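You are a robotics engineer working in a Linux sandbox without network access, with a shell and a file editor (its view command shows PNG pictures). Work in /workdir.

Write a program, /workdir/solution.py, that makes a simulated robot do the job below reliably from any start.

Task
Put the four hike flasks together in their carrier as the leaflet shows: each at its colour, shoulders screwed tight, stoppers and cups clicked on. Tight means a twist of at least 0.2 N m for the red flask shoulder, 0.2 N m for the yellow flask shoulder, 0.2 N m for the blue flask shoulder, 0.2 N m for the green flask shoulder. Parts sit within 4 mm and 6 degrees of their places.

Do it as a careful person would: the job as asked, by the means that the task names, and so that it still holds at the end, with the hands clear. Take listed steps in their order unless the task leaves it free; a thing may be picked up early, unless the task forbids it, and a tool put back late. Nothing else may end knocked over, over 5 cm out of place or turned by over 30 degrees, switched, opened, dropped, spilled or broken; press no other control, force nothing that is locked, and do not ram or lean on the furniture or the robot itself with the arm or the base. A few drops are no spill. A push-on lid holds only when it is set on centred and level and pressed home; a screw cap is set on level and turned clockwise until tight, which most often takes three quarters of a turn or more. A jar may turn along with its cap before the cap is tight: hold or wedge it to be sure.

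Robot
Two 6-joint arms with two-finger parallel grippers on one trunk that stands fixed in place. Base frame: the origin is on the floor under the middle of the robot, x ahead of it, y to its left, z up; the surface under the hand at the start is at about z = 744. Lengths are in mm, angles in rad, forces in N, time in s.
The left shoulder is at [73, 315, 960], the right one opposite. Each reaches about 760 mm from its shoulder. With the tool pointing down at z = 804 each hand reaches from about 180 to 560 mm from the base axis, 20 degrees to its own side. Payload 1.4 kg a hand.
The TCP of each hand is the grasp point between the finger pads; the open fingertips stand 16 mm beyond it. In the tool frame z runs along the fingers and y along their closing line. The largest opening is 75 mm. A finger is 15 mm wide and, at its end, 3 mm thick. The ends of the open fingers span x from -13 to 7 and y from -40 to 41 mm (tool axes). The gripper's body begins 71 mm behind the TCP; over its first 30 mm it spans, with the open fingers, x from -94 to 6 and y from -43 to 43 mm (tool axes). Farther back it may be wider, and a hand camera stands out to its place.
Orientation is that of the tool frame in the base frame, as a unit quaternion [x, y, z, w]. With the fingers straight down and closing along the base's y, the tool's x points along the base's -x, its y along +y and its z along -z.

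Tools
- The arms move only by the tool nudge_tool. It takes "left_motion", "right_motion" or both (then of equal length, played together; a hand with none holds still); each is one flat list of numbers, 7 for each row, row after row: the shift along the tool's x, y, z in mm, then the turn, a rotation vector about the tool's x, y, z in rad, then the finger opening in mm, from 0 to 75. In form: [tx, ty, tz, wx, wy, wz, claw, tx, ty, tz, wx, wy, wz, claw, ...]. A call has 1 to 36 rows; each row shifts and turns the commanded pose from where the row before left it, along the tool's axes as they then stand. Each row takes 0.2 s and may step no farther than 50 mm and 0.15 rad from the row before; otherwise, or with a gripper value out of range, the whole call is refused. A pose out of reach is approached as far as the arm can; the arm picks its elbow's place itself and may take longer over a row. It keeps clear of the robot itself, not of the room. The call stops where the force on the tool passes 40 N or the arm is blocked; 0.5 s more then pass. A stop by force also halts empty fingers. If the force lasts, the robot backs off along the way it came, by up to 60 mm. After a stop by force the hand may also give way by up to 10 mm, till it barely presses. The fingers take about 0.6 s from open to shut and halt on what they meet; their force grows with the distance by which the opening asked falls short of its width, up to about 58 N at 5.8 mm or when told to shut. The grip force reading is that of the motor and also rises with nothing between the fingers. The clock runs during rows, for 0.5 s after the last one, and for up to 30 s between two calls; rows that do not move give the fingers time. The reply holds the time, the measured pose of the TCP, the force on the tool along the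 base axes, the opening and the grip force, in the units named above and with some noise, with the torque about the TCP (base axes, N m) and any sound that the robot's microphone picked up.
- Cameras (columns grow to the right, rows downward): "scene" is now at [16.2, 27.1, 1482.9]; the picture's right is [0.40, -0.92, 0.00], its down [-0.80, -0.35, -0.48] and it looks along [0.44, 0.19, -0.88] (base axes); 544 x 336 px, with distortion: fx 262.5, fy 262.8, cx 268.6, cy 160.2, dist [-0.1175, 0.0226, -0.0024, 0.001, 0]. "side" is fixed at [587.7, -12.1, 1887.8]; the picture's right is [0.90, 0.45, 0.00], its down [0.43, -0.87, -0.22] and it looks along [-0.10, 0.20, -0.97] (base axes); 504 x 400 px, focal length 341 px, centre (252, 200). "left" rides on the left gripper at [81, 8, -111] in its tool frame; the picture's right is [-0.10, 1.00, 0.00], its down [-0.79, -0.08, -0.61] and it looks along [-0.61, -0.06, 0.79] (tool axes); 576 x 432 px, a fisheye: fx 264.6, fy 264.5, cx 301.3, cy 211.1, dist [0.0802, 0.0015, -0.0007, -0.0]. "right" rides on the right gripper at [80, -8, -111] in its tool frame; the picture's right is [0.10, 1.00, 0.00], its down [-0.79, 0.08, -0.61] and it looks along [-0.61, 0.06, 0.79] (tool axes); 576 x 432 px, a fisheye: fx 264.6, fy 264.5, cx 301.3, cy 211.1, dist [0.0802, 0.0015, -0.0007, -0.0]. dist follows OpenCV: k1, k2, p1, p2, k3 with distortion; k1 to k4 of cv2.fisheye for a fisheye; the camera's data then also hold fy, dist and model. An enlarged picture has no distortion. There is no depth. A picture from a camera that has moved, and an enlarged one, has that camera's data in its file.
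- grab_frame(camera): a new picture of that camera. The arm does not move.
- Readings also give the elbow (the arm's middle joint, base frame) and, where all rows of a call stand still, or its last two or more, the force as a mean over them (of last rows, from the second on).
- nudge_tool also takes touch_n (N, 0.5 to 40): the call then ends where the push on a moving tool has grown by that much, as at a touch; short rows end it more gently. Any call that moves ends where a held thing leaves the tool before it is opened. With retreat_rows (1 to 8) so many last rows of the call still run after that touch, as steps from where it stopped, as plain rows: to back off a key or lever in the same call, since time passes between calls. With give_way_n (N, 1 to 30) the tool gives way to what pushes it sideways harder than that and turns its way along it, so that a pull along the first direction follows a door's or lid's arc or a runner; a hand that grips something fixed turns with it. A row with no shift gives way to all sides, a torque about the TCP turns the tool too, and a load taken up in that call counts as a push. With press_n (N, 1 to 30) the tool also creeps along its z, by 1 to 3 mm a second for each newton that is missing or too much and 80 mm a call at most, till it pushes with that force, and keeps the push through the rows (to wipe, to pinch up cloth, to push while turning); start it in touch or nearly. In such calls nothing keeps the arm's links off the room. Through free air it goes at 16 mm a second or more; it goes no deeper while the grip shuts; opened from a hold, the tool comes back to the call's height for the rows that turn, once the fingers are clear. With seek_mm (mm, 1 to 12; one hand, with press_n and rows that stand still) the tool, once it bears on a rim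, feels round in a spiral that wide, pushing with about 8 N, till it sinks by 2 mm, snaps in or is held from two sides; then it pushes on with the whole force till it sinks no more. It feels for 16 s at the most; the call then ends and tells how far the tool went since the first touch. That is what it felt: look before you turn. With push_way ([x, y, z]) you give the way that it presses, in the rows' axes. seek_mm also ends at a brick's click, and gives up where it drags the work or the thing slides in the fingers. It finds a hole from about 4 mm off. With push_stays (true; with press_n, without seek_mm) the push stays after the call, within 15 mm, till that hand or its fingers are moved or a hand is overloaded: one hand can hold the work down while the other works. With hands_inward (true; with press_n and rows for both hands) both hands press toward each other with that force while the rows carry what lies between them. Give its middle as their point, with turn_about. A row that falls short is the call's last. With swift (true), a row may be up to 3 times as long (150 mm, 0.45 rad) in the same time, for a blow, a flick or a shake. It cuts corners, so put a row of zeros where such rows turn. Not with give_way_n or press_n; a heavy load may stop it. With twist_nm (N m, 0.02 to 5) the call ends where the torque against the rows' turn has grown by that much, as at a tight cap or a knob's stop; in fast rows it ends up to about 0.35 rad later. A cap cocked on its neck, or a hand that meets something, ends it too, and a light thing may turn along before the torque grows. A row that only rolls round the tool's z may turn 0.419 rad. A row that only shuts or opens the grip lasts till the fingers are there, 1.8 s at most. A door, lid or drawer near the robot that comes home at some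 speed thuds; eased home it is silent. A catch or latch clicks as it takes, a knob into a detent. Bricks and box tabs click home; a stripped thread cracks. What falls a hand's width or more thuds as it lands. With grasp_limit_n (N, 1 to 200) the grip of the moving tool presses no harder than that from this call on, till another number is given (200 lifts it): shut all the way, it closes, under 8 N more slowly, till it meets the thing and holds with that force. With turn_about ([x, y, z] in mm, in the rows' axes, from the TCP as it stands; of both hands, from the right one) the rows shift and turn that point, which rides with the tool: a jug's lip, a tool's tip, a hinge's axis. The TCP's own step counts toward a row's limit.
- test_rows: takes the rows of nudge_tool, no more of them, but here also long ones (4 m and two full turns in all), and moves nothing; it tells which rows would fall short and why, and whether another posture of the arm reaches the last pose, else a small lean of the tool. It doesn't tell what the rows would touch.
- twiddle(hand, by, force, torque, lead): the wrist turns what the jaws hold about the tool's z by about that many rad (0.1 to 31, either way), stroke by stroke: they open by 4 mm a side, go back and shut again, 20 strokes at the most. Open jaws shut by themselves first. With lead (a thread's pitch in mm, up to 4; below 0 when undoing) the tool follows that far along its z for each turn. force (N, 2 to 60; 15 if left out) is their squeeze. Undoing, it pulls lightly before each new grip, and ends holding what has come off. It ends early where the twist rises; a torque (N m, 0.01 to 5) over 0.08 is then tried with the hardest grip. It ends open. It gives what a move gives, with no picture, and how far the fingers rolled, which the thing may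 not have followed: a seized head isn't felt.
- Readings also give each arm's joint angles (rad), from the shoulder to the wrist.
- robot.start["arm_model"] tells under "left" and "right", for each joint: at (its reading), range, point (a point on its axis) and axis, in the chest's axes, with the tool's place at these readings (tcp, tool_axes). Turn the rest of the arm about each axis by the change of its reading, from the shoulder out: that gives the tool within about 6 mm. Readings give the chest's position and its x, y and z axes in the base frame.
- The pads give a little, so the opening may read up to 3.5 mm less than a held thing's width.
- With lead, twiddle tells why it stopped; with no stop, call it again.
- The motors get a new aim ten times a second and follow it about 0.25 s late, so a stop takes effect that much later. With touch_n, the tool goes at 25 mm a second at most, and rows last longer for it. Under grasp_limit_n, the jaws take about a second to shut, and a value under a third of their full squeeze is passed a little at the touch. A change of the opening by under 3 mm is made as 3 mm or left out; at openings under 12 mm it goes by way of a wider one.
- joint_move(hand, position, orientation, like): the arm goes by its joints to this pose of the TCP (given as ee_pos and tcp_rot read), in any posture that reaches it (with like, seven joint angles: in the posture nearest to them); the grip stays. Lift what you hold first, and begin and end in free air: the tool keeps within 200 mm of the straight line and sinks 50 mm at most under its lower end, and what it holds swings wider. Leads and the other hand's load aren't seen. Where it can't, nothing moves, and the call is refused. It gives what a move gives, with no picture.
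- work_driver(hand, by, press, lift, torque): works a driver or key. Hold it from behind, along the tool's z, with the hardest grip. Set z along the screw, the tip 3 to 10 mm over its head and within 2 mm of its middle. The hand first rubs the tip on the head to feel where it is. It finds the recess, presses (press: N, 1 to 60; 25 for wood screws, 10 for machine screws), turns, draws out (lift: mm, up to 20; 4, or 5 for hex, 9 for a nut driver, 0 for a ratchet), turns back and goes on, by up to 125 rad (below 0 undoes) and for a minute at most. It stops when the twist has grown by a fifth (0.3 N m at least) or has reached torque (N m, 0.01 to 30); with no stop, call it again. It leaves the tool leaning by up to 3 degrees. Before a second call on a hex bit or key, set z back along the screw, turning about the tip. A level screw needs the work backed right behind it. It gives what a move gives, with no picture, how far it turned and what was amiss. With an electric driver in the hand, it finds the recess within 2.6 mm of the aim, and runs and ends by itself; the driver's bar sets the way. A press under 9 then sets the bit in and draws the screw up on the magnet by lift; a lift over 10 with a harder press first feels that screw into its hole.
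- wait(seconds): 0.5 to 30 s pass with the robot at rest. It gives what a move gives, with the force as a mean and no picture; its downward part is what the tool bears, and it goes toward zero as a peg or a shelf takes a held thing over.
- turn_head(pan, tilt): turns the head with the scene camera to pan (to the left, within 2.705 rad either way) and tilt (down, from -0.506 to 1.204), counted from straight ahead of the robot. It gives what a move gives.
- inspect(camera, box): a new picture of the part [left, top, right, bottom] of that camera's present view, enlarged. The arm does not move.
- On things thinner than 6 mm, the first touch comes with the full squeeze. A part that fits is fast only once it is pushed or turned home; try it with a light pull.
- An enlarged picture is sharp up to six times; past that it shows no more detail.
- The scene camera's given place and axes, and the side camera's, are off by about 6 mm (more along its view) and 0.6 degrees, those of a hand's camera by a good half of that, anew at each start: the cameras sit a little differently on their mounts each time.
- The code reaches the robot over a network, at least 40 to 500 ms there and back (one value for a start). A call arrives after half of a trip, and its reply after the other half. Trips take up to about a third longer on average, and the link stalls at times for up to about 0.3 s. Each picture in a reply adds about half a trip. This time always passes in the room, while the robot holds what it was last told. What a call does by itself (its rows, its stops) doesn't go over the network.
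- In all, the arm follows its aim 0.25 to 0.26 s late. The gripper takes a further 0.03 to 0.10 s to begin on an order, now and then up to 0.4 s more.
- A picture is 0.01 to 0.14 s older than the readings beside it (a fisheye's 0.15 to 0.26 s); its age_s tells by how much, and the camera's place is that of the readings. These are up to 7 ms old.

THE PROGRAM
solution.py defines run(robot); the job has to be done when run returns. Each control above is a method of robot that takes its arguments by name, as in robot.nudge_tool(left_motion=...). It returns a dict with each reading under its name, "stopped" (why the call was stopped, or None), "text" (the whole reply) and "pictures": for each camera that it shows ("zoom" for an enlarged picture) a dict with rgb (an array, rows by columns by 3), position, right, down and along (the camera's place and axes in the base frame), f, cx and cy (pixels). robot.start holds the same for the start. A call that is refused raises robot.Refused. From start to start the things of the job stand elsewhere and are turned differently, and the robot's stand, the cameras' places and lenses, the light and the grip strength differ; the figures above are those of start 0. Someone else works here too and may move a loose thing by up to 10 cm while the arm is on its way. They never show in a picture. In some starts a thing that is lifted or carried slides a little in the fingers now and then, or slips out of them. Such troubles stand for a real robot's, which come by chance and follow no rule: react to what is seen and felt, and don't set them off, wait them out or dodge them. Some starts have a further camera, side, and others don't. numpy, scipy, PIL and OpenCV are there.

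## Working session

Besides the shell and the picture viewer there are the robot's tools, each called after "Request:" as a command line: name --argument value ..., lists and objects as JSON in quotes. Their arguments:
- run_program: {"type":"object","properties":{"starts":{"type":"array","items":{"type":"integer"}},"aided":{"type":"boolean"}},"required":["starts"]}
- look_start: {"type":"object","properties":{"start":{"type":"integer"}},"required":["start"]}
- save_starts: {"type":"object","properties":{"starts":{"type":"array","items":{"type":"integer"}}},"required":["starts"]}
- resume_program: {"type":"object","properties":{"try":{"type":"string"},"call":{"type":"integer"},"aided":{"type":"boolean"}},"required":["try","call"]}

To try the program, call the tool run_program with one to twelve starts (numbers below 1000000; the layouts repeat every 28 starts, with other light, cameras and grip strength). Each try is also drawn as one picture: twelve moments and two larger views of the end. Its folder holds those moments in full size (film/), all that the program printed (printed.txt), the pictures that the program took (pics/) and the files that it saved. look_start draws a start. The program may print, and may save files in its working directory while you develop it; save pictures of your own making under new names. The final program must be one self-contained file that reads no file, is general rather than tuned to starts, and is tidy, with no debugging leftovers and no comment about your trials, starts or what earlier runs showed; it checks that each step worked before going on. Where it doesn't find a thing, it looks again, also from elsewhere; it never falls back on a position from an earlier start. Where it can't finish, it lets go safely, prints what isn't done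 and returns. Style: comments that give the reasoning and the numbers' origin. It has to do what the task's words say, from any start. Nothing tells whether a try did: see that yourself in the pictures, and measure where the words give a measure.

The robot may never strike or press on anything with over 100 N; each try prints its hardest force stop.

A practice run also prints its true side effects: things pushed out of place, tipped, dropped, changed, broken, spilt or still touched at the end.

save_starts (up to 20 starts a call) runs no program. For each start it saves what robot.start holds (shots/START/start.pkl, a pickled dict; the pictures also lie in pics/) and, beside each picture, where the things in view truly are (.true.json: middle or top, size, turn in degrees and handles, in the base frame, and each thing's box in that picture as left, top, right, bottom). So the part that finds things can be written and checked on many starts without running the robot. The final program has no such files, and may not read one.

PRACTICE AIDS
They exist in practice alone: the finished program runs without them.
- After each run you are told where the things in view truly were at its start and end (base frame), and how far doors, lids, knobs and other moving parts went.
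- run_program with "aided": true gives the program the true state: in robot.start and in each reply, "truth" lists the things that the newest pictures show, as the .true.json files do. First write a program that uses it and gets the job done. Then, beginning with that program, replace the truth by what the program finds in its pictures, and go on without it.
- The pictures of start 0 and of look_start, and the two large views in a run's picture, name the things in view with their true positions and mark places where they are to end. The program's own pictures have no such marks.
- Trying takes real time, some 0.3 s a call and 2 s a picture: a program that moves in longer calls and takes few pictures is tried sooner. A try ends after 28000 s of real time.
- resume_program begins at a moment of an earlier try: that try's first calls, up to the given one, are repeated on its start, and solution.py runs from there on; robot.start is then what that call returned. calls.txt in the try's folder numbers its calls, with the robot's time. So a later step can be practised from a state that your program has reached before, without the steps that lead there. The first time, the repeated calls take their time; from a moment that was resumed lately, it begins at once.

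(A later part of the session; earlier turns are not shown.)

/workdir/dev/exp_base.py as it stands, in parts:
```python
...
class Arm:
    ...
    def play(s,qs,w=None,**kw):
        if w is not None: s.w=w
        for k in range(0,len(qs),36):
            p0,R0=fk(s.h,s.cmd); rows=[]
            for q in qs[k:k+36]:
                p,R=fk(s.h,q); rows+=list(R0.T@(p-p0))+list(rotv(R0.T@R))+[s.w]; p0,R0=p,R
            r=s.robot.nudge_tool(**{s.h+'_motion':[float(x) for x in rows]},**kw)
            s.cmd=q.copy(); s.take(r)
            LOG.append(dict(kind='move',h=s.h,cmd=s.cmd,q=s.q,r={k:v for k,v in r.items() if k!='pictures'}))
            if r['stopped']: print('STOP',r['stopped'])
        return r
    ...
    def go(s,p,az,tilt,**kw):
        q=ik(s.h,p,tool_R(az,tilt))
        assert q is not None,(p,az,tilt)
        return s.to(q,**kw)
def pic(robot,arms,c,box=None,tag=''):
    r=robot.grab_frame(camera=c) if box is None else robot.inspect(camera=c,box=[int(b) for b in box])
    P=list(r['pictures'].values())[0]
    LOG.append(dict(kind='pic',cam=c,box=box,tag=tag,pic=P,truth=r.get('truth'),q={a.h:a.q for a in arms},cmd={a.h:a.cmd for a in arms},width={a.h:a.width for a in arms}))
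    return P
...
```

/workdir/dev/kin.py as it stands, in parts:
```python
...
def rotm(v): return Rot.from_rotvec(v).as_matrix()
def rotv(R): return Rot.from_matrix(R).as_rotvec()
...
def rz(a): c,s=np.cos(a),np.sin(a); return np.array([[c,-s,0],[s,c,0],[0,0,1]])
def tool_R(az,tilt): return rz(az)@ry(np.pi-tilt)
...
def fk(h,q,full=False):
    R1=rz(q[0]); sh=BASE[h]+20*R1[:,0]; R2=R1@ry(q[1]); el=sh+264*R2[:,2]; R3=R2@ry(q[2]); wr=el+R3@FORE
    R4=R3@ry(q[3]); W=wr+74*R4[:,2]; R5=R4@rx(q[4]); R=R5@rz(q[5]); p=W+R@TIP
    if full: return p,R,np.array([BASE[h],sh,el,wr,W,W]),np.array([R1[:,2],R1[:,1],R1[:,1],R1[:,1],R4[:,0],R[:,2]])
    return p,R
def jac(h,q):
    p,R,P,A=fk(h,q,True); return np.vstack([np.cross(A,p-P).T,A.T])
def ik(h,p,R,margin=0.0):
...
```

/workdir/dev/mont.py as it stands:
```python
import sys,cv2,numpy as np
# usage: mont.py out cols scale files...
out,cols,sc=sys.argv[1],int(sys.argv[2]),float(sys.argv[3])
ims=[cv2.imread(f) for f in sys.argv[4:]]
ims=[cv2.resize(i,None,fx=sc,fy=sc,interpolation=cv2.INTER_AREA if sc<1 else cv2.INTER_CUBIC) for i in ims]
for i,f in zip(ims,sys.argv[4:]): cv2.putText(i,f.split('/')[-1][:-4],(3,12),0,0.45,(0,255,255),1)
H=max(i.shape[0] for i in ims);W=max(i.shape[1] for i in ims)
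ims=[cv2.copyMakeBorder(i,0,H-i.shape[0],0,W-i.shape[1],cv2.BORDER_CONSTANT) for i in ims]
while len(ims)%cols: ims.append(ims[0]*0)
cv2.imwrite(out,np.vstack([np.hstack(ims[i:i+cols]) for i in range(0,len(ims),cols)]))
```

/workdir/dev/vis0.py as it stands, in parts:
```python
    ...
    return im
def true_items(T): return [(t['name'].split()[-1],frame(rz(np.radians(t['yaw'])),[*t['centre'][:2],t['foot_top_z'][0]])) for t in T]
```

View /workdir/pics/m.png

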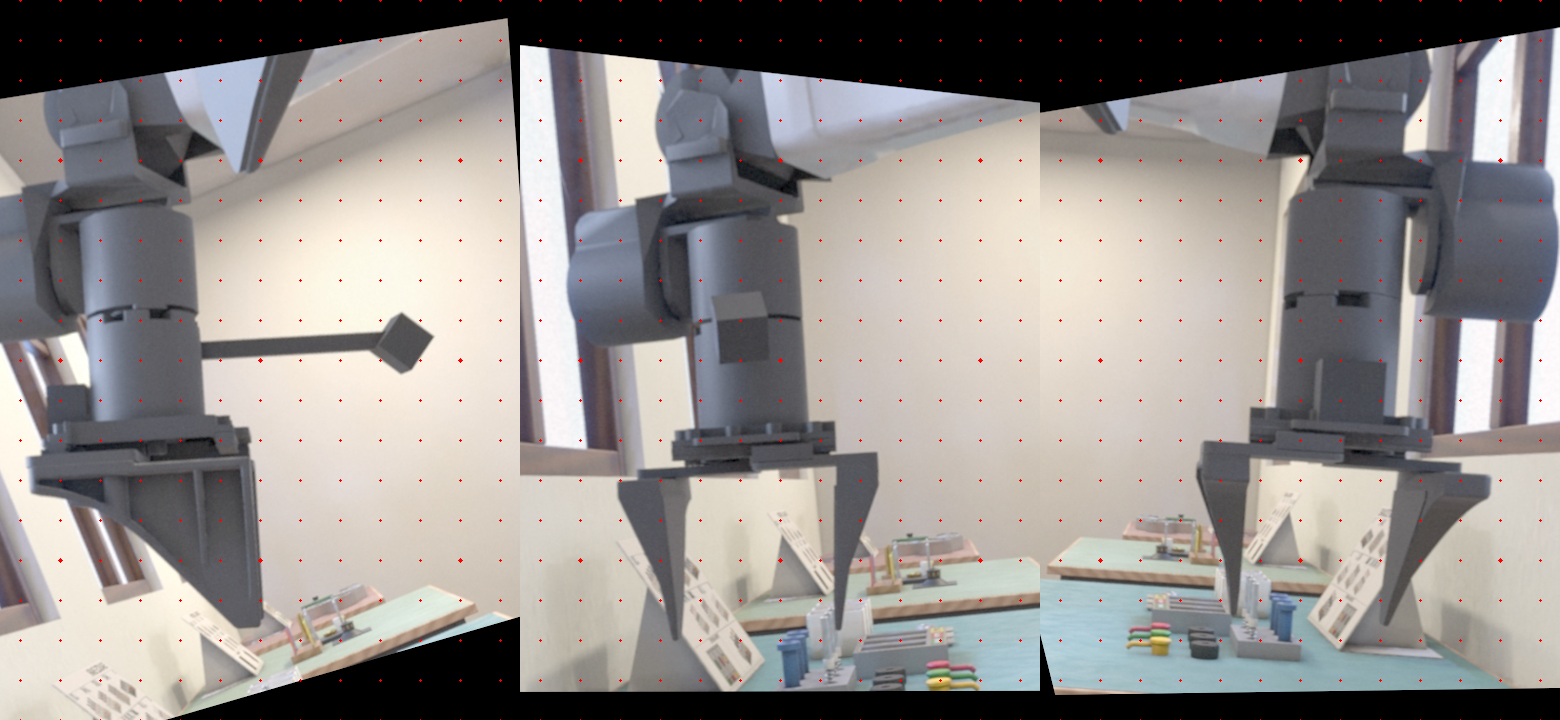

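View /workdir/pics/m2.png

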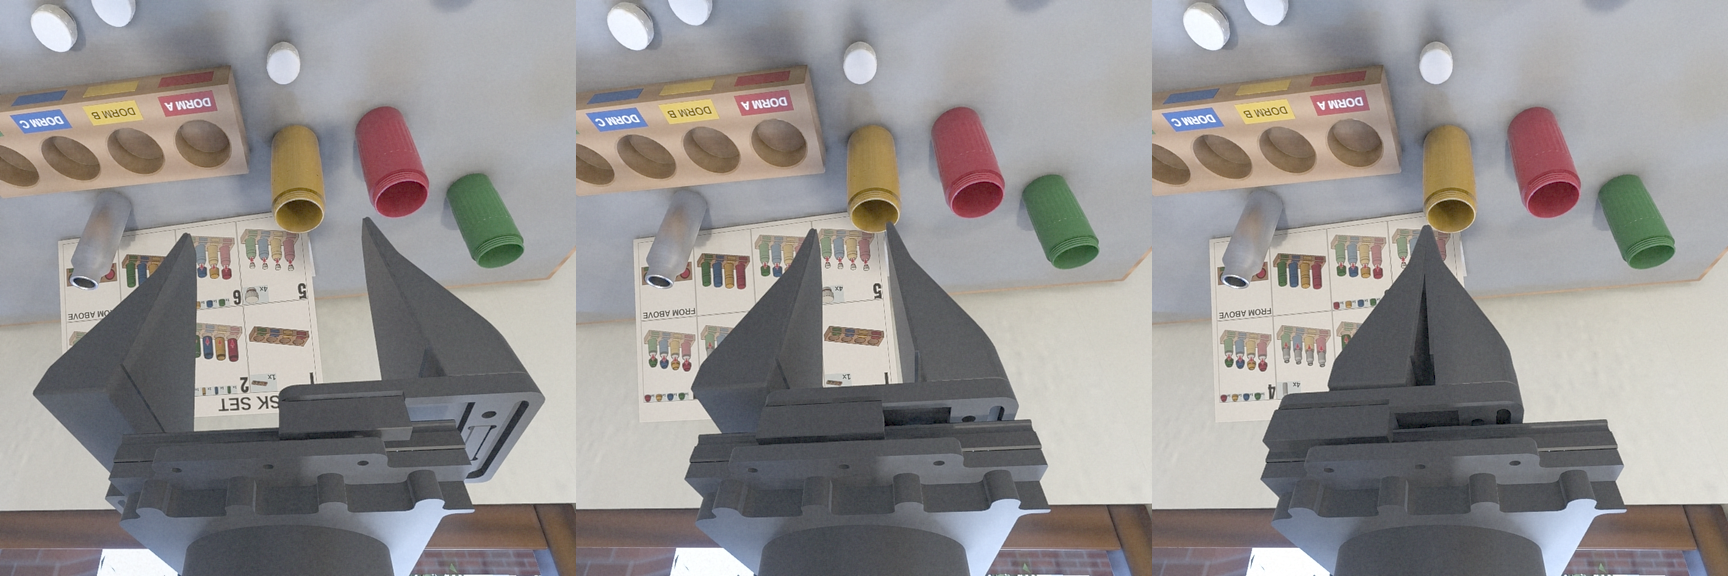

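```bash
cd /workdir; cat > dev/exp2.py <<'EOF'
OFF=np.array([4,-21,30,-30,3,-34])*1e-3
D=np.array([6,16,-16,17,11,11])*1e-3
KP=np.array([80,80,80,10,10,10.])
UP=np.array([0,0,1.])
class P:
    def __init__(s,robot):
        s.robot=robot; s.L=Arm(robot,'left'); s.R=Arm(robot,'right'); s.A=[s.L,s.R]; s.bias=np.array([0,0,-5,0,0,0])*1e-3
        if s.L.width<72: s.L.w=0
    def tr(s,i): t=[t for t in s.L.r['truth']]; return t[i]
    def pose(s): return fk('left',s.L.q+OFF)
    def q(s,p,R):
        q=ik('left',p,R); assert q is not None,(p,R); return q-OFF+s.bias
    def rep(s,tag,*idx):
        L=s.L; p,R=s.pose(); extra=[x for x in L.r['text'].split('\n') if not x.startswith(('left','right','chest','head','t:'))]
        print(tag,'p',p.round(1),'e',((L.cmd-s.bias-L.q)*1e3).round().astype(int),'F',L.F,'T',L.T,'w',L.width,L.r['left_grip_force'],*[(s.tr(i)['centre'],s.tr(i)['yaw'],s.tr(i)['tilt']) for i in idx],*extra)
    def line(s,p,R,step=25,hold=1,**kw):
        p0,R0=fk('left',s.L.cmd+OFF-s.bias); v=rotv(R0.T@R); n=int(max(1,np.ceil(np.linalg.norm(p-p0)/step),np.ceil(np.linalg.norm(v)/0.1)))
        return s.L.play([s.q(p0+(p-p0)*i/n,R0@rotm(v*i/n)) for i in list(range(1,n+1))+[n]*hold],**kw)
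    def settle(s,a=1.7,b=0.3,N=20):
        q=s.L.cmd.copy(); s.L.play([q+D*(a-(a-b)*i/N)*(1 if i//2%2 else -1) for i in range(N)]+[q,q])
    def shot(s,tag):
        pic(s.robot,s.A,'left',[130,0,470,300],tag)
    def pick(s,i,zg,tilt,w=75,limit=200):
        t=s.tr(i); p=np.array([*t['centre'][:2],t['foot_top_z'][0]+zg]); R=tool_R(np.arctan2(p[1]-300,p[0]-60),tilt)
        s.line(np.r_[p[:2],1000],R,w=w); s.line(p+50*UP,R); s.settle(); s.bias=s.L.cmd-s.L.q; s.shot('pre'); s.line(p,R,10); s.settle(); s.rep('at',i); s.shot('at')
        s.L.play([s.L.cmd]*4,w=0,grasp_limit_n=limit); s.rep('shut',i); s.shot('shut')
        s.line(p+40*UP,R,10); s.rep('lift',i); s.line(np.r_[p[:2],1020],R); s.rep('up',i); s.shot('up')
    def align(s,i,c,R):
        # bring the middle of thing i to c
        for k in range(3):
            p,R0=s.pose(); off=R0.T@(np.array(s.tr(i)['centre'])-p); g=c-R@off
            if k==0: s.line(np.r_[g[:2],max(p[2],g[2])],R)
            s.line(g,R,15); s.settle(); b=s.L.cmd-s.L.q; s.rep('align',i); s.bias=b
        s.shot('align')
    def push(s,F,N=8,a=1.0,q0=None,T=(0,0,0)):
        q=q0+jac('left',s.L.q).T@np.r_[0,0,-F/1000,T]/KP
        s.L.play([q+D*a*(1 if i//2%2 else -1) for i in range(N)]+[q,q])
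    def free(s,w=75):
        s.L.play([s.L.q+s.bias]*2); s.L.play([s.L.cmd]*3,w=w); p,R=s.pose(); s.line(p+45*UP,R,10)
def well(s,k):
    t=s.tr(0); return np.array([*t['centre'][:2],t['foot_top_z'][0]])+rz(np.radians(t['yaw']))@[-120+80*k,10,0]
EOF
cat > dev/e5.py <<'EOF'
def main(robot):
    s=P(robot); L=s.L
    s.R.go([150,-560,1080],-1.2,0.7)
    s.pick(3,100,0.6)
    W=well(s,1); R=tool_R(np.arctan2(W[1]-300,W[0]-60),0.6); print('well',W)
    s.align(3,W+[0,0,63+48],R)
    p,R=s.pose()
    for d in range(5,50,6):
        s.line(p-d*UP,R,3); s.settle(1.1,0.5,8); s.rep('down %d'%d,3,0)
    q0=L.q+s.bias
    for F in (5,10,20): s.push(F,q0=q0); s.rep('push %d'%F,3,0)
    s.shot('in'); s.free(); s.rep('free',3,0); s.shot('free')
    s.line(np.r_[s.pose()[0][:2],1000],R)
    s.pick(4,135,0.7,w=60)
    c=np.array(s.tr(3)['centre']); R=tool_R(np.arctan2(W[1]-300,W[0]-60),0.7)
    s.align(4,c+[0,0,63+73+8],R)
    p,R=s.pose()
    for d in (5,10,15,20,30,50,80,110,120,126,132):
        s.line(p-d*UP,R,5); s.settle(1.1,0.5,8); s.rep('down %d'%d,4,3,0)
    q0=L.q+s.bias
    for F in (5,10,20): s.push(F,q0=q0); s.rep('push %d'%F,4,3,0)
    s.shot('in'); s.free(60); s.rep('free',4,3,0); s.shot('free')
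    s.line(np.r_[s.pose()[0][:2],1000],R,w=75); s.settle()
EOF
cat dev/kin.py dev/exp_base.py dev/exp2.py dev/e5.py > solution.py
```

```text
(no output)
```

Request:
run_program --starts '[0]' --aided true

```text
start 0: the program crashed; ended at 93 s after 40 calls; force stops 0; side effects: flask case yellow is still touched; picture: runs/010_start0/film.png
truly, at the start (base frame, mm): flask carrier middle [492.0, 189.0, 764.0], turned -88.0 degrees; red flask case middle [518.0, 518.0, 807.0], turned 1.0 degrees; flask liner middle [502.0, -258.0, 817.0], turned 17.0 degrees; yellow flask case middle [533.0, 414.0, 807.0], turned 107.0 degrees; flask liner middle [607.0, 141.0, 817.0], turned 63.0 degrees; blue flask case middle [328.0, 557.0, 807.0], turned -89.0 degrees; flask liner middle [491.0, -172.0, 817.0], turned -16.0 degrees; green flask case middle [625.0, 663.0, 807.0], turned 148.0 degrees; flask liner middle [509.0, -71.0, 817.0], turned -71.0 degrees; red flask shoulder middle [311.0, 469.0, 764.0], turned -5.0 degrees; flask stopper middle [426.0, 406.0, 759.0], turned 69.0 degrees; red flask cup middle [332.0, -217.0, 768.0], turned -93.0 degrees; yellow flask shoulder middle [275.0, 269.0, 764.0], turned 17.0 degrees; flask stopper middle [365.0, 265.0, 759.0], turned -75.0 degrees; yellow flask cup middle [307.0, -98.0, 768.0], turned 30.0 degrees; blue flask shoulder middle [236.0, 580.0, 764.0], turned -11.0 degrees
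truly, at the end (base frame, mm): flask carrier middle [492.0, 189.0, 764.0], turned -88.0 degrees; red flask case middle [518.0, 518.0, 807.0], turned 1.0 degrees; flask liner middle [502.0, -258.0, 817.0], turned 17.0 degrees; yellow flask case middle [501.0, 229.0, 814.0], turned 85.0 degrees; flask liner middle [607.0, 141.0, 817.0], turned 63.0 degrees; blue flask case middle [328.0, 557.0, 807.0], turned -89.0 degrees; flask liner middle [491.0, -172.0, 817.0], turned -16.0 degrees; green flask case middle [625.0, 663.0, 807.0], turned 148.0 degrees; flask liner middle [509.0, -71.0, 817.0], turned -71.0 degrees; red flask shoulder middle [311.0, 469.0, 764.0], turned -5.0 degrees; flask stopper middle [426.0, 406.0, 759.0], turned 69.0 degrees; red flask cup middle [332.0, -217.0, 768.0], turned -93.0 degrees; yellow flask shoulder middle [275.0, 269.0, 764.0], turned 17.0 degrees; flask stopper middle [365.0, 265.0, 759.0], turned -75.0 degrees; yellow flask cup middle [307.0, -98.0, 768.0], turned 30.0 degrees; blue flask shoulder middle [236.0, 580.0, 764.0], turned -11.0 degrees
.02  0.09 -0.04] w 59.2 58.1 ([501.0, 228.0, 848.0], 84.0, 1) ([492.0, 189.0, 764.0], -88.0, 0)
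down 17 p [503.6 229.1 880.2] e [  0  10  10 -10   0  -1] F [-3.7  0.6 -0.7] T [0.   0.   0.04] w 59.2 57.8 ([502.0, 228.0, 843.0], 84.0, 1) ([492.0, 189.0, 764.0], -88.0, 0)
down 23 p [503.4 228.7 873.2] e [  2   7  13 -14   4   3] F [0.2 0.5 0.9] T [-0.02  0.09  0.01] w 59.2 58.3 ([502.0, 228.0, 836.0], 84.0, 1) ([492.0, 189.0, 764.0], -88.0, 0)
down 29 p [503.  229.1 867.5] e [  1  10  11 -14   2  -2] F [0.5 0.3 0.8] T [-0.02  0.04  0.  ] w 59.2 58.3 ([501.0, 229.0, 830.0], 84.0, 1) ([492.0, 189.0, 764.0], -88.0, 0)
down 35 p [503.5 228.2 861. ] e [  3   7  12 -13   3   0] F [-0.7 -0.1 -0.6] T [ 0.04  0.06 -0.02] w 59.2 57.7 ([502.0, 228.0, 824.0], 84.0, 1) ([492.0, 189.0, 764.0], -88.0, 0)
down 41 p [502.7 228.6 853.7] e [ 2  8  6 -7  3  1] F [-1.8 -0.1  0.3] T [0.01 0.02 0.01] w 59.2 57.6 ([501.0, 229.0, 816.0], 84.0, 1) ([492.0, 189.0, 764.0], -88.0, 0)
down 47 p [502.9 229.4 851.1] e [ 0 18  3 -9  3  1] F [-5.8 -0.6 -0.3] T [ 0.02  0.08 -0.02] w 59.2 57.4 ([501.0, 229.0, 814.0], 84.0, 1) ([492.0, 189.0, 764.0], -88.0, 0)
push 5 p [502.4 229.1 850.6] e [ 1 24 25 40  1  0] F [-2.1  0.   2.5] T [-0.01  0.01  0.  ] w 59.2 57.7 ([501.0, 228.0, 814.0], 84.0, 1) ([492.0, 189.0, 764.0], -88.0, 0)
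push 10 p [501.8 228.9 849.8] e [-1 48 48 81 -4  4] F [-0.1  0.3  8. ] T [-0.12 -0.12  0.  ] w 59.2 57.3 ([501.0, 229.0, 814.0], 85.0, 0) ([492.0, 189.0, 764.0], -88.0, 0)
Traceback (most recent call last):
  File "solution.py", line 74, in run
    try: main(robot)
         ~~~~^^^^^^^
  File "solution.py", line 128, in main
    for F in (5,10,20): s.push(F,q0=q0); s.rep('push %d'%F,3,0)
                        ~~~~~~^^^^^^^^^
  File "solution.py", line 113, in push
    s.L.play([q+D*a*(1 if i//2%2 else -1) for i in range(N)]+[q,q])
    ~~~~~~~~^^^^^^^^^^^^^^^^^^^^^^^^^^^^^^^^^^^^^^^^^^^^^^^^^^^^^^^
  File "solution.py", line 42, in play
    r=s.robot.nudge_tool(**{s.h+'_motion':[float(x) for x in rows]},**kw)
Refused: row 1 steps farther than a row can; nothing moved
```

```bash
cd /workdir; d=$(ls -d runs/* | tail -1); sed 's/  */ /g; s/\.0\b//g' $d/printed.txt; tail -1 $d/calls.txt; python dev/mont.py pics/m.png 5 0.6 $(ls $d/pics/*zoom.png)
```

```text
at p [533.3 414.9 845.1] e [-3 2 -1 3 -5 0] F [-0.2 0.3 -0.4] T [-0.01 0.03 0.01] w 75.1 0.1 ([533, 414, 807], 107, 0)
shut p [533.5 414.4 845.1] e [-2 2 -1 3 -4 1] F [ 0.3 -0.4 0. ] T [-0.02 0.05 -0.01] w 59.2 57.9 ([532, 414, 807], 107, 0)
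lift p [527.2 413.2 865. ] e [ -2 -29 -21 15 -3 1] F [-2.4 -1. -4.4] T [ 0.02 -0.12 0.04] w 59.2 57.8 ([525, 412, 826], 107, 2)
up p [ 532.5 413.7 1001.8] e [ -1 -19 -33 21 -2 2] F [-1. -0.3 -4.7] T [ 0.02 -0.09 -0.03] w 59.2 57.9 ([529, 414, 963], 107, 2)
well [500.6 229.32 744. ]
align p [497.8 229.4 888.6] e [-3 -3 -9 -8 -4 -6] F [-1.7 0.3 -2.1] T [-0.02 -0.04 0.01] w 59.2 57.7 ([495, 229, 852], 84, 1)
align p [502.6 229.5 892.2] e [ 2 1 1 -2 5 6] F [-2. 0.1 -1.2] T [ 0. -0.03 0.01] w 59.2 58 ([501, 229, 855], 85, 1)
align p [501.6 229.3 890.3] e [ 1 -2 -4 4 -3 -3] F [-2.7 -0.2 -2.4] T [-0.04 -0.08 0.03] w 59.2 57.4 ([500, 229, 853], 84, 1)
down 5 p [502.6 228.4 890.3] e [ 3 7 9 -10 4 2] F [-1.2 0. -0.3] T [0.01 0.03 0. ] w 59.2 57.9 ([501, 228, 854], 84, 1) ([492, 189, 764], -88, 0)
down 11 p [502.7 228.4 885.2] e [ 2 10 8 -10 2 1] F [-0.6 -0.3 0.1] T [ 0.02 0.09 -0.04] w 59.2 58.1 ([501, 228, 848], 84, 1) ([492, 189, 764], -88, 0)
down 17 p [503.6 229.1 880.2] e [ 0 10 10 -10 0 -1] F [-3.7 0.6 -0.7] T [0. 0. 0.04] w 59.2 57.8 ([502, 228, 843], 84, 1) ([492, 189, 764], -88, 0)
down 23 p [503.4 228.7 873.2] e [ 2 7 13 -14 4 3] F [0.2 0.5 0.9] T [-0.02 0.09 0.01] w 59.2 58.3 ([502, 228, 836], 84, 1) ([492, 189, 764], -88, 0)
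down 29 p [503. 229.1 867.5] e [ 1 10 11 -14 2 -2] F [0.5 0.3 0.8] T [-0.02 0.04 0. ] w 59.2 58.3 ([501, 229, 830], 84, 1) ([492, 189, 764], -88, 0)
down 35 p [503.5 228.2 861. ] e [ 3 7 12 -13 3 0] F [-0.7 -0.1 -0.6] T [ 0.04 0.06 -0.02] w 59.2 57.7 ([502, 228, 824], 84, 1) ([492, 189, 764], -88, 0)
down 41 p [502.7 228.6 853.7] e [ 2 8 6 -7 3 1] F [-1.8 -0.1 0.3] T [0.01 0.02 0.01] w 59.2 57.6 ([501, 229, 816], 84, 1) ([492, 189, 764], -88, 0)
down 47 p [502.9 229.4 851.1] e [ 0 18 3 -9 3 1] F [-5.8 -0.6 -0.3] T [ 0.02 0.08 -0.02] w 59.2 57.4 ([501, 229, 814], 84, 1) ([492, 189, 764], -88, 0)
push 5 p [502.4 229.1 850.6] e [ 1 24 25 40 1 0] F [-2.1 0. 2.5] T [-0.01 0.01 0. ] w 59.2 57.7 ([501, 228, 814], 84, 1) ([492, 189, 764], -88, 0)
push 10 p [501.8 228.9 849.8] e [-1 48 48 81 -4 4] F [-0.1 0.3 8. ] T [-0.12 -0.12 0. ] w 59.2 57.3 ([501, 229, 814], 85, 0) ([492, 189, 764], -88, 0)
Traceback (most recent call last):
 File "solution.py", line 74, in run
 try: main(robot)
 ~~~~^^^^^^^
 File "solution.py", line 128, in main
 for F in (5,10,20): s.push(F,q0=q0); s.rep('push %d'%F,3,0)
 ~~~~~~^^^^^^^^^
 File "solution.py", line 113, in push
 s.L.play([q+D*a*(1 if i//2%2 else -1) for i in range(N)]+[q,q])
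 ~~~~~~~~^^^^^^^^^^^^^^^^^^^^^^^^^^^^^^^^^^^^^^^^^^^^^^^^^^^^^^^
 File "solution.py", line 42, in play
 r=s.robot.nudge_tool(**{s.h+'_motion':[float(x) for x in rows]},**kw)
Refused: row 1 steps farther than a row can; nothing moved
39 92.3 s nudge_tool
```

View /workdir/pics/m.png

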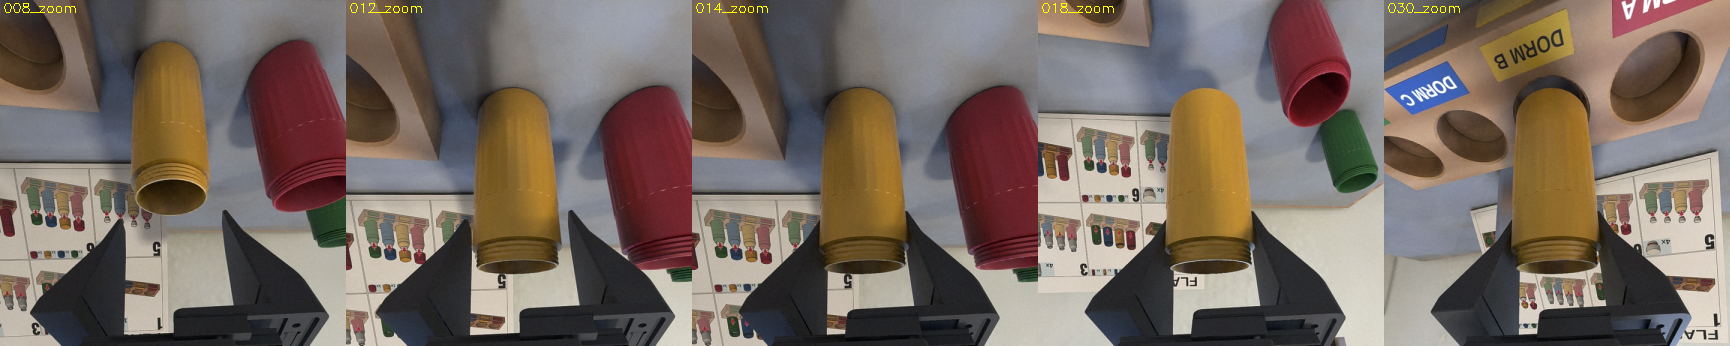

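```bash
cd /workdir; python - <<'EOF'
s=open('dev/exp_base.py').read()
s=s.replace("""        for k in range(0,len(qs),36):""","""        Q=[]; a=s.cmd
        for b in qs:
            (p0,R0),(p1,R1)=fk(s.h,a),fk(s.h,b); n=int(max(np.linalg.norm(p1-p0)/42,np.linalg.norm(rotv(R0.T@R1))/0.13))+1
            Q+=[a+(b-a)*i/n for i in range(1,n+1)]; a=b
        qs=Q
        for k in range(0,len(qs),36):""")
open('dev/exp_base.py','w').write(s)
EOF
cat >> dev/e5.py <<'EOF'
    s.pick(12,14,0.35)
    R=tool_R(np.arctan2(W[1]-300,W[0]-60)+0.6,0.35); c=np.array(s.tr(3)['centre'])
    s.align(12,c+[0,0,63+20+35],R)
    p,R=s.pose()
    for d in (10,20,30,35,40,45,50,55):
        s.line(p-d*UP,R,5); s.settle(1.1,0.5,8); s.rep('down %d'%d,12,3,0)
    q0=L.q+s.bias
    for F in (5,10): s.push(F,q0=q0); s.rep('push %d'%F,12,3,0)
    s.shot('in')
EOF
cat dev/kin.py dev/exp_base.py dev/exp2.py dev/e5.py > solution.py
```

```text
(no output)
```

Request:
run_program --starts '[0]' --aided true

```text
start 0: the program crashed; ended at 242 s after 110 calls; force stops 0; side effects: flask shoulder yellow is still touched; picture: runs/011_start0/film.png
truly, at the start (base frame, mm): flask carrier middle [492.0, 189.0, 764.0], turned -88.0 degrees; red flask case middle [518.0, 518.0, 807.0], turned 1.0 degrees; flask liner middle [502.0, -258.0, 817.0], turned 17.0 degrees; yellow flask case middle [533.0, 414.0, 807.0], turned 107.0 degrees; flask liner middle [607.0, 141.0, 817.0], turned 63.0 degrees; blue flask case middle [328.0, 557.0, 807.0], turned -89.0 degrees; flask liner middle [491.0, -172.0, 817.0], turned -16.0 degrees; green flask case middle [625.0, 663.0, 807.0], turned 148.0 degrees; flask liner middle [509.0, -71.0, 817.0], turned -71.0 degrees;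 red flask shoulder middle [311.0, 469.0, 764.0], turned -5.0 degrees; flask stopper middle [426.0, 406.0, 759.0], turned 69.0 degrees; red flask cup middle [332.0, -217.0, 768.0], turned -93.0 degrees; yellow flask shoulder middle [275.0, 269.0, 764.0], turned 17.0 degrees; flask stopper middle [365.0, 265.0, 759.0], turned -75.0 degrees; yellow flask cup middle [307.0, -98.0, 768.0], turned 30.0 degrees; blue flask shoulder middle [236.0, 580.0, 764.0], turned -11.0 degrees
truly, at the end (base frame, mm): flask carrier middle [492.0, 189.0, 764.0], turned -88.0 degrees; red flask case middle [518.0, 518.0, 807.0], turned 1.0 degrees; flask liner middle [502.0, -258.0, 817.0], turned 17.0 degrees; yellow flask case middle [500.0, 229.0, 814.0], turned 82.0 degrees; flask liner middle [499.0, 229.0, 829.0], turned 67.0 degrees; blue flask case middle [328.0, 557.0, 807.0], turned -89.0 degrees; flask liner middle [491.0, -172.0, 817.0], turned -16.0 degrees; green flask case middle [625.0, 663.0, 807.0], turned 148.0 degrees; flask liner middle [509.0, -71.0, 817.0], turned -71.0 degrees; red flask shoulder middle [311.0, 469.0, 764.0], turned -5.0 degrees; flask stopper middle [426.0, 406.0, 759.0], turned 69.0 degrees; red flask cup middle [332.0, -217.0, 768.0], turned -93.0 degrees; yellow flask shoulder middle [271.0, 269.0, 1026.0], turned 20.0 degrees; flask stopper middle [365.0, 265.0, 759.0], turned -75.0 degrees; yellow flask cup middle [307.0, -98.0, 768.0], turned 30.0 degrees; blue flask shoulder middle [236.0, 580.0, 764.0], turned -11.0 degrees
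, 764.0], -88.0, 0)
push 5 p [500.9 229.5 898.9] e [ 2 21 29 42  3  0] F [-1.6 -0.5  2.6] T [ 0.03 -0.02  0.02] w 30.3 55.3 ([499.0, 229.0, 830.0], 67.0, 1) ([500.0, 229.0, 814.0], 82.0, 0) ([492.0, 189.0, 764.0], -88.0, 0)
push 10 p [500.1 230.5 898. ] e [ 0 48 46 99  2 -3] F [-0.3 -0.7  7.7] T [ 0.04 -0.14  0.01] w 30.3 56.0 ([499.0, 229.0, 830.0], 67.0, 1) ([500.0, 229.0, 814.0], 82.0, 0) ([492.0, 189.0, 764.0], -88.0, 0)
push 20 p [497.5 229.4 895.3] e [  4  97  90 199   6  -2] F [ 0.4 -0.9 16.6] T [ 0.05 -0.19 -0.01] w 30.3 56.2 ([499.0, 229.0, 830.0], 67.0, 1) ([500.0, 229.0, 814.0], 82.0, 0) ([492.0, 189.0, 764.0], -88.0, 0)
free p [506.3 228.2 937.7] e [  0 -22  -1  28   0  -1] F [-0.6  0.9 -4.2] T [ 0.   -0.07 -0.02] w 60.2 0.1 ([499.0, 229.0, 829.0], 67.0, 0) ([500.0, 229.0, 814.0], 82.0, 0) ([492.0, 189.0, 764.0], -88.0, 0)
at p [282.3 268.4 785.8] e [ -12  110   75 -196  -18  -21] F [-1.4  0.   0.9] T [ 0.04 -0.01  0.05] w 75.1 0.0 ([275.0, 269.0, 764.0], 17.0, 0)
shut p [282.5 268.1 785.8] e [ -10  111   74 -193  -18  -19] F [-1.2  0.3  1.1] T [ 0.03 -0.04  0.01] w 45.9 57.6 ([274.0, 269.0, 765.0], 20.0, 0)
lift p [276.9 268.9 818.9] e [ -11   51   75 -153  -19  -20] F [-0.8 -0.7 -4.5] T [-0.01 -0.08  0.01] w 45.9 57.6 ([268.0, 270.0, 799.0], 20.0, 1)
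up p [ 284.3  269.1 1045.9] e [-16 -57 144 -85 -19 -23] F [-4.  -0.2 -5.2] T [-0.03 -0.1   0.07] w 45.9 57.5 ([273.0, 269.0, 1026.0], 20.0, 1)
Traceback (most recent call last):
  File "solution.py", line 79, in run
    try: main(robot)
         ~~~~^^^^^^^
  File "solution.py", line 148, in main
    s.align(12,c+[0,0,63+20+35],R)
    ~~~~~~~^^^^^^^^^^^^^^^^^^^^^^^
  File "solution.py", line 113, in align
    if k==0: s.line(np.r_[g[:2],max(p[2],g[2])],R)
             ~~~~~~^^^^^^^^^^^^^^^^^^^^^^^^^^^^^^^
  File "solution.py", line 99, in line
    return s.L.play([s.q(p0+(p-p0)*i/n,R0@rotm(v*i/n)) for i in list(range(1,n+1))+[n]*hold],**kw)
                     ~~~^^^^^^^^^^^^^^^^^^^^^^^^^^^^^^
  File "solution.py", line 93, in q
    q=ik('left',p,R); assert q is not None,(p,R); return q-OFF+s.bias
                             ^^^^^^^^^^^^^
AssertionError: (array([ 509.43,  235.25, 1045.91]), array([[-0.85, -0.43,  0.31],
       [-0.4 ,  0.9 ,  0.15],
       [-0.34,  0.  , -0.94]]))
```

```bash
cd /workdir; d=$(ls -d runs/* | tail -1); sed 's/  */ /g; s/\.0\b//g; s/(\[492, 189, 764\], -88, 0)//' $d/printed.txt | tail -n +19; tail -1 $d/calls.txt; python dev/mont.py pics/m.png 5 0.6 $(ls $d/pics/*zoom.png | tail -n +8)
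```

```text
push 20 p [498.1 230.1 845.1] e [ -1 99 78 175 0 1] F [-0.3 0.2 18.2] T [-0.2 -0.09 -0.06] w 59.2 57.5 ([501, 229, 814], 85, 0) 
free p [502.8 229. 885.3] e [ 1 -16 -14 28 -2 0] F [-0.9 0.3 -4.8] T [-0.05 -0.1 -0.02] w 75.1 0.2 ([501, 229, 814], 85, 0) 
at p [607.4 141.6 881.7] e [-1 6 -2 2 0 3] F [-2. -0.4 -0.8] T [ 0.03 -0.02 0.03] w 59.8 0.1 ([607, 141, 817], 63, 0)
shut p [611.1 141.5 890.7] e [-1 17 4 7 6 4] F [-0.1 -1.2 0.5] T [ 0.02 -0.09 -0.01] w 30.3 56.6 ([607, 142, 818], 61, 2)
lift p [603.3 143.8 904.9] e [ -2 -13 -21 6 4 1] F [-5. 1.3 -4.5] T [-0.01 -0.12 0.01] w 30.3 56.6 ([595, 146, 832], 61, 5)
up p [ 607.3 142. 1025.4] e [ -1 34 -49 38 4 1] F [-10.6 2.8 -6.5] T [ 0.01 -0.09 -0.04] w 30.3 56.6 ([602, 144, 953], 61, 2)
align p [ 504.6 228.4 1024.6] e [ -1 -3 -8 -10 -2 1] F [-2. 0.1 -1.7] T [0.01 0.03 0.01] w 30.3 55.9 ([501, 227, 955], 68, 1)
align p [ 503. 229.9 1028.3] e [2 1 1 0 2 2] F [ 1.8 -0.5 0.7] T [ 0.02 0. -0.02] w 30.3 56.6 ([501, 228, 959], 68, 1)
align p [ 502.7 232.3 1027.7] e [-3 2 0 -2 -3 -4] F [-1.4 0.2 -2.5] T [0.02 0.01 0. ] w 30.3 56.4 ([500, 231, 958], 67, 0)
down 5 p [ 502.3 232.2 1022.6] e [ 0 -2 4 -7 -1 -1] F [ 0.1 0.4 -1.2] T [ 0.03 -0.02 -0.02] w 30.3 56 ([500, 231, 953], 67, 0) ([501, 229, 814], 83, 0) 
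down 10 p [ 502.8 231.5 1018.3] e [ 2 -3 7 -7 1 2] F [ 0.3 0.1 -0.4] T [ 0.02 0.08 -0.01] w 30.3 55.7 ([500, 231, 949], 67, 0) ([501, 229, 814], 83, 0) 
down 15 p [ 502.8 231.8 1011.5] e [ 1 -3 -1 1 1 3] F [-1.7 0.4 -2.1] T [-0.04 0.01 0. ] w 30.3 56.4 ([500, 230, 942], 68, 1) ([501, 229, 814], 83, 0) 
down 20 p [ 503.3 232.2 1008.4] e [ 0 -4 9 -7 1 2] F [ 2. -0.1 -0.9] T [0.02 0.06 0. ] w 30.3 56.1 ([501, 230, 939], 68, 1) ([501, 229, 814], 83, 0) 
down 30 p [502.7 232.1 996.6] e [ 0 -2 -1 1 -1 5] F [-0.8 0.1 -1.2] T [-0.01 0. 0. ] w 30.3 55.9 ([500, 230, 927], 68, 1) ([501, 229, 814], 83, 0) 
down 50 p [502.6 230.6 981.2] e [ 4 2 10 -10 1 4] F [ 0.1 0.2 -0.4] T [ 0. 0.06 -0.04] w 30.3 56 ([501, 230, 912], 68, 1) ([501, 229, 814], 83, 0) 
down 80 p [502.1 231.3 952.8] e [ 2 10 4 -8 0 4] F [-5. 0.6 -1.9] T [ 0. 0. -0.01] w 30.3 56.2 ([501, 230, 883], 68, 1) ([501, 229, 814], 83, 0) 
down 110 p [503.2 229.8 921.9] e [ 5 5 10 -10 -1 5] F [-1. -0.3 0.7] T [-0.01 0.07 -0.01] w 30.3 56.5 ([502, 230, 852], 68, 1) ([501, 229, 814], 84, 0) 
down 120 p [503.6 231.2 911.7] e [ 2 3 12 -13 -1 2] F [ 0.1 -0.3 -0.6] T [-0.03 0.03 0.01] w 30.3 56.7 ([502, 230, 842], 67, 1) ([501, 229, 814], 84, 0) 
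down 126 p [503.3 230.5 909.4] e [ 3 12 14 -19 -2 1] F [-0.7 0.4 1.6] T [-0.01 0.1 -0.04] w 30.3 55.5 ([502, 229, 840], 67, 1) ([501, 229, 814], 84, 0) 
down 132 p [502.7 229.9 901. ] e [ 5 7 13 -21 0 1] F [-2.4 0.5 -0.2] T [ 0. 0.07 -0.03] w 30.3 56.1 ([501, 230, 831], 67, 1) ([501, 229, 814], 83, 0) 
push 5 p [500.9 229.5 898.9] e [ 2 21 29 42 3 0] F [-1.6 -0.5 2.6] T [ 0.03 -0.02 0.02] w 30.3 55.3 ([499, 229, 830], 67, 1) ([500, 229, 814], 82, 0) 
push 10 p [500.1 230.5 898. ] e [ 0 48 46 99 2 -3] F [-0.3 -0.7 7.7] T [ 0.04 -0.14 0.01] w 30.3 56 ([499, 229, 830], 67, 1) ([500, 229, 814], 82, 0) 
push 20 p [497.5 229.4 895.3] e [ 4 97 90 199 6 -2] F [ 0.4 -0.9 16.6] T [ 0.05 -0.19 -0.01] w 30.3 56.2 ([499, 229, 830], 67, 1) ([500, 229, 814], 82, 0) 
free p [506.3 228.2 937.7] e [ 0 -22 -1 28 0 -1] F [-0.6 0.9 -4.2] T [ 0. -0.07 -0.02] w 60.2 0.1 ([499, 229, 829], 67, 0) ([500, 229, 814], 82, 0) 
at p [282.3 268.4 785.8] e [ -12 110 75 -196 -18 -21] F [-1.4 0. 0.9] T [ 0.04 -0.01 0.05] w 75.1 0 ([275, 269, 764], 17, 0)
shut p [282.5 268.1 785.8] e [ -10 111 74 -193 -18 -19] F [-1.2 0.3 1.1] T [ 0.03 -0.04 0.01] w 45.9 57.6 ([274, 269, 765], 20, 0)
lift p [276.9 268.9 818.9] e [ -11 51 75 -153 -19 -20] F [-0.8 -0.7 -4.5] T [-0.01 -0.08 0.01] w 45.9 57.6 ([268, 270, 799], 20, 1)
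up p [ 284.3 269.1 1045.9] e [-16 -57 144 -85 -19 -23] F [-4. -0.2 -5.2] T [-0.03 -0.1 0.07] w 45.9 57.5 ([273, 269, 1026], 20, 1)
Traceback (most recent call last):
 File "solution.py", line 79, in run
 try: main(robot)
 ~~~~^^^^^^^
 File "solution.py", line 148, in main
 s.align(12,c+[0,0,63+20+35],R)
 ~~~~~~~^^^^^^^^^^^^^^^^^^^^^^^
 File "solution.py", line 113, in align
 if k==0: s.line(np.r_[g[:2],max(p[2],g[2])],R)
 ~~~~~~^^^^^^^^^^^^^^^^^^^^^^^^^^^^^^^
 File "solution.py", line 99, in line
 return s.L.play([s.q(p0+(p-p0)*i/n,R0@rotm(v*i/n)) for i in list(range(1,n+1))+[n]*hold],**kw)
 ~~~^^^^^^^^^^^^^^^^^^^^^^^^^^^^^^
 File "solution.py", line 93, in q
 q=ik('left',p,R); assert q is not None,(p,R); return q-OFF+s.bias
 ^^^^^^^^^^^^^
AssertionError: (array([ 509.43, 235.25, 1045.91]), array([[-0.85, -0.43, 0.31],
 [-0.4 , 0.9 , 0.15],
 [-0.34, 0. , -0.94]]))
110 241.5 s inspect
```

View /workdir/pics/m.png

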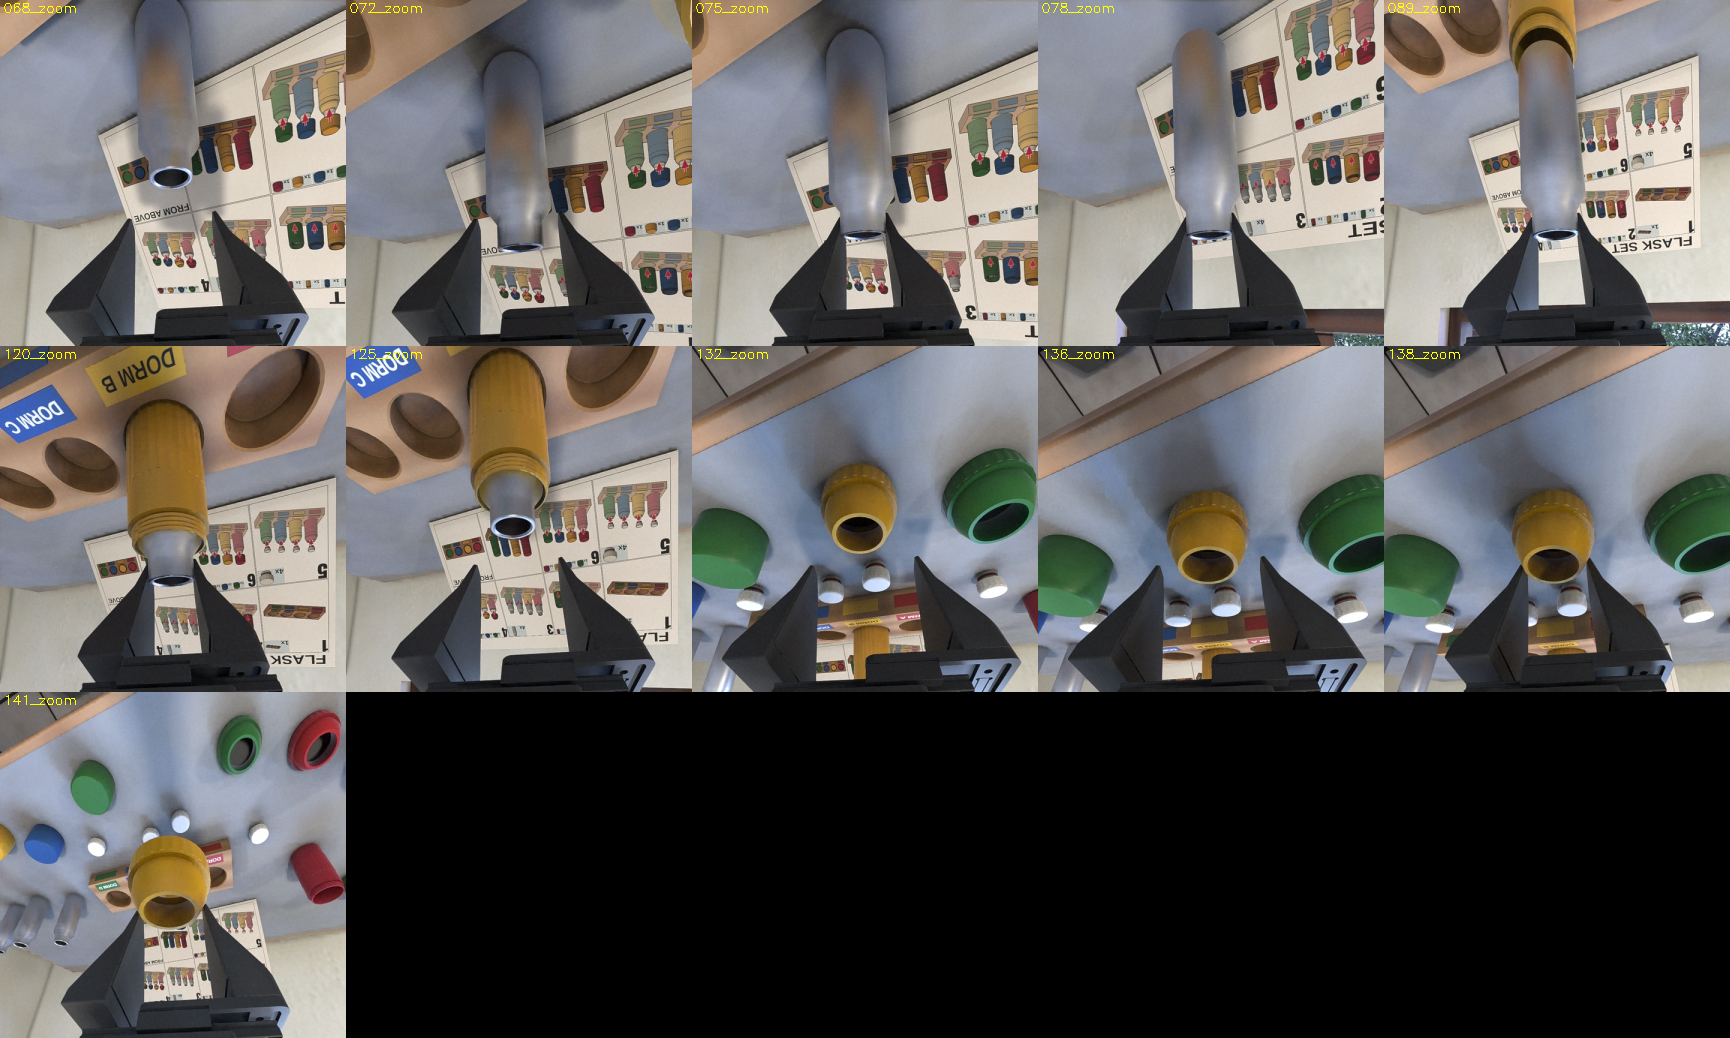

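```bash
cd /workdir; python - <<'EOF'
exec(open('dev/kin.py').read())
LOG=pickle.load(open('runs/011_start0/log.pkl','rb'))
for i,l in enumerate(LOG):
    if l['kind']=='move' and i>=92:
        r=l['r']; print(i+1,fk(l['h'],l['cmd'])[0],r['left_ee_pos'],((l['cmd']-l['q'])*1e3).round(),l['cmd'],r['stopped'],r['left_wrist_force'],[x for x in r['text'].split('\n') if not x.startswith(('left','right','chest','head','t:'))])
EOF
```

```text
93 [506.45 228.23 900.79] [502.9, 229.0, 897.4] [ -1.   4. -16.   5.  -3.  -5.] [-0.16  0.32  1.88  0.27 -0.    0.04] None [-2.6, 0.5, 1.6] []
94 [506.45 228.23 900.79] [502.9, 228.7, 897.5] [ -0.   3. -15.   4.  -3.  -6.] [-0.16  0.32  1.88  0.27 -0.    0.04] None [-4.9, 0.9, -1.5] []
95 [509.05 227.82 950.63] [507.8, 228.1, 936.0] [ -0. -24. -17.  17.  -1.  -4.] [-0.16  0.26  1.76  0.43 -0.    0.04] None [-0.6, 0.9, -4.2] []
97 [ 512.81  227.41 1006.39] [514.2, 227.0, 994.3] [  0. -19. -16.  19.  -4. -11.] [-0.16  0.24  1.56  0.63 -0.    0.03] None [-1.8, 1.3, -4.3] []
98 [ 512.81  227.41 1006.39] [511.9, 225.8, 1005.4] [ 5.  2. -5.  3.  2. -3.] [-0.16  0.24  1.56  0.63 -0.    0.03] None [-3.4, 0.5, -1.0] []
99 [ 280.62  269.41 1008.66] [288.2, 266.3, 1012.5] [ 10. -11.  18.  16.   1.  -1.] [-0.15 -0.34  1.99  1.14 -0.    0.03] None [3.5, -2.1, 3.0] []
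100 [286.37 268.56 813.67] [286.7, 267.8, 817.6] [  5.  10.  13. -26.   3.   1.] [-0.15 -0.08  2.63  0.24 -0.    0.03] None [-0.4, -1.6, 2.9] []
101 [286.37 268.56 813.67] [286.4, 269.6, 814.2] [-4.  5. -2.  0. -2. -8.] [-0.15 -0.08  2.63  0.24 -0.    0.03] None [-1.6, 0.3, -0.5] []
103 [277.38 268.78 756.79] [286.5, 268.8, 792.1] [  -5.  159.   55. -188.   -2.  -11.] [-0.15  0.17  2.72 -0.07 -0.    0.03] None [1.0, 0.8, 3.4] []
104 [277.38 268.78 756.79] [284.7, 269.2, 786.2] [ -16.  115.   72. -196.  -20.  -29.] [-0.15  0.17  2.72 -0.07 -0.    0.03] None [-1.4, 0.0, 0.9] []
106 [277.38 268.78 756.79] [284.9, 268.9, 786.2] [ -15.  116.   71. -193.  -20.  -28.] [-0.15  0.17  2.72 -0.07 -0.    0.03] None [-1.2, 0.3, 1.1] []
108 [277.22 268.8  798.49] [279.0, 269.7, 820.5] [ -15.   56.   73. -153.  -20.  -28.] [-0.15 -0.03  2.66  0.19 -0.    0.03] None [-0.8, -0.7, -4.5] []
109 [ 275.37  269.08 1022.91] [284.1, 270.2, 1048.8] [-20. -52. 141. -85. -21. -31.] [-0.15 -0.32  1.92  1.22 -0.    0.03] None [-4.0, -0.2, -5.2] []
```

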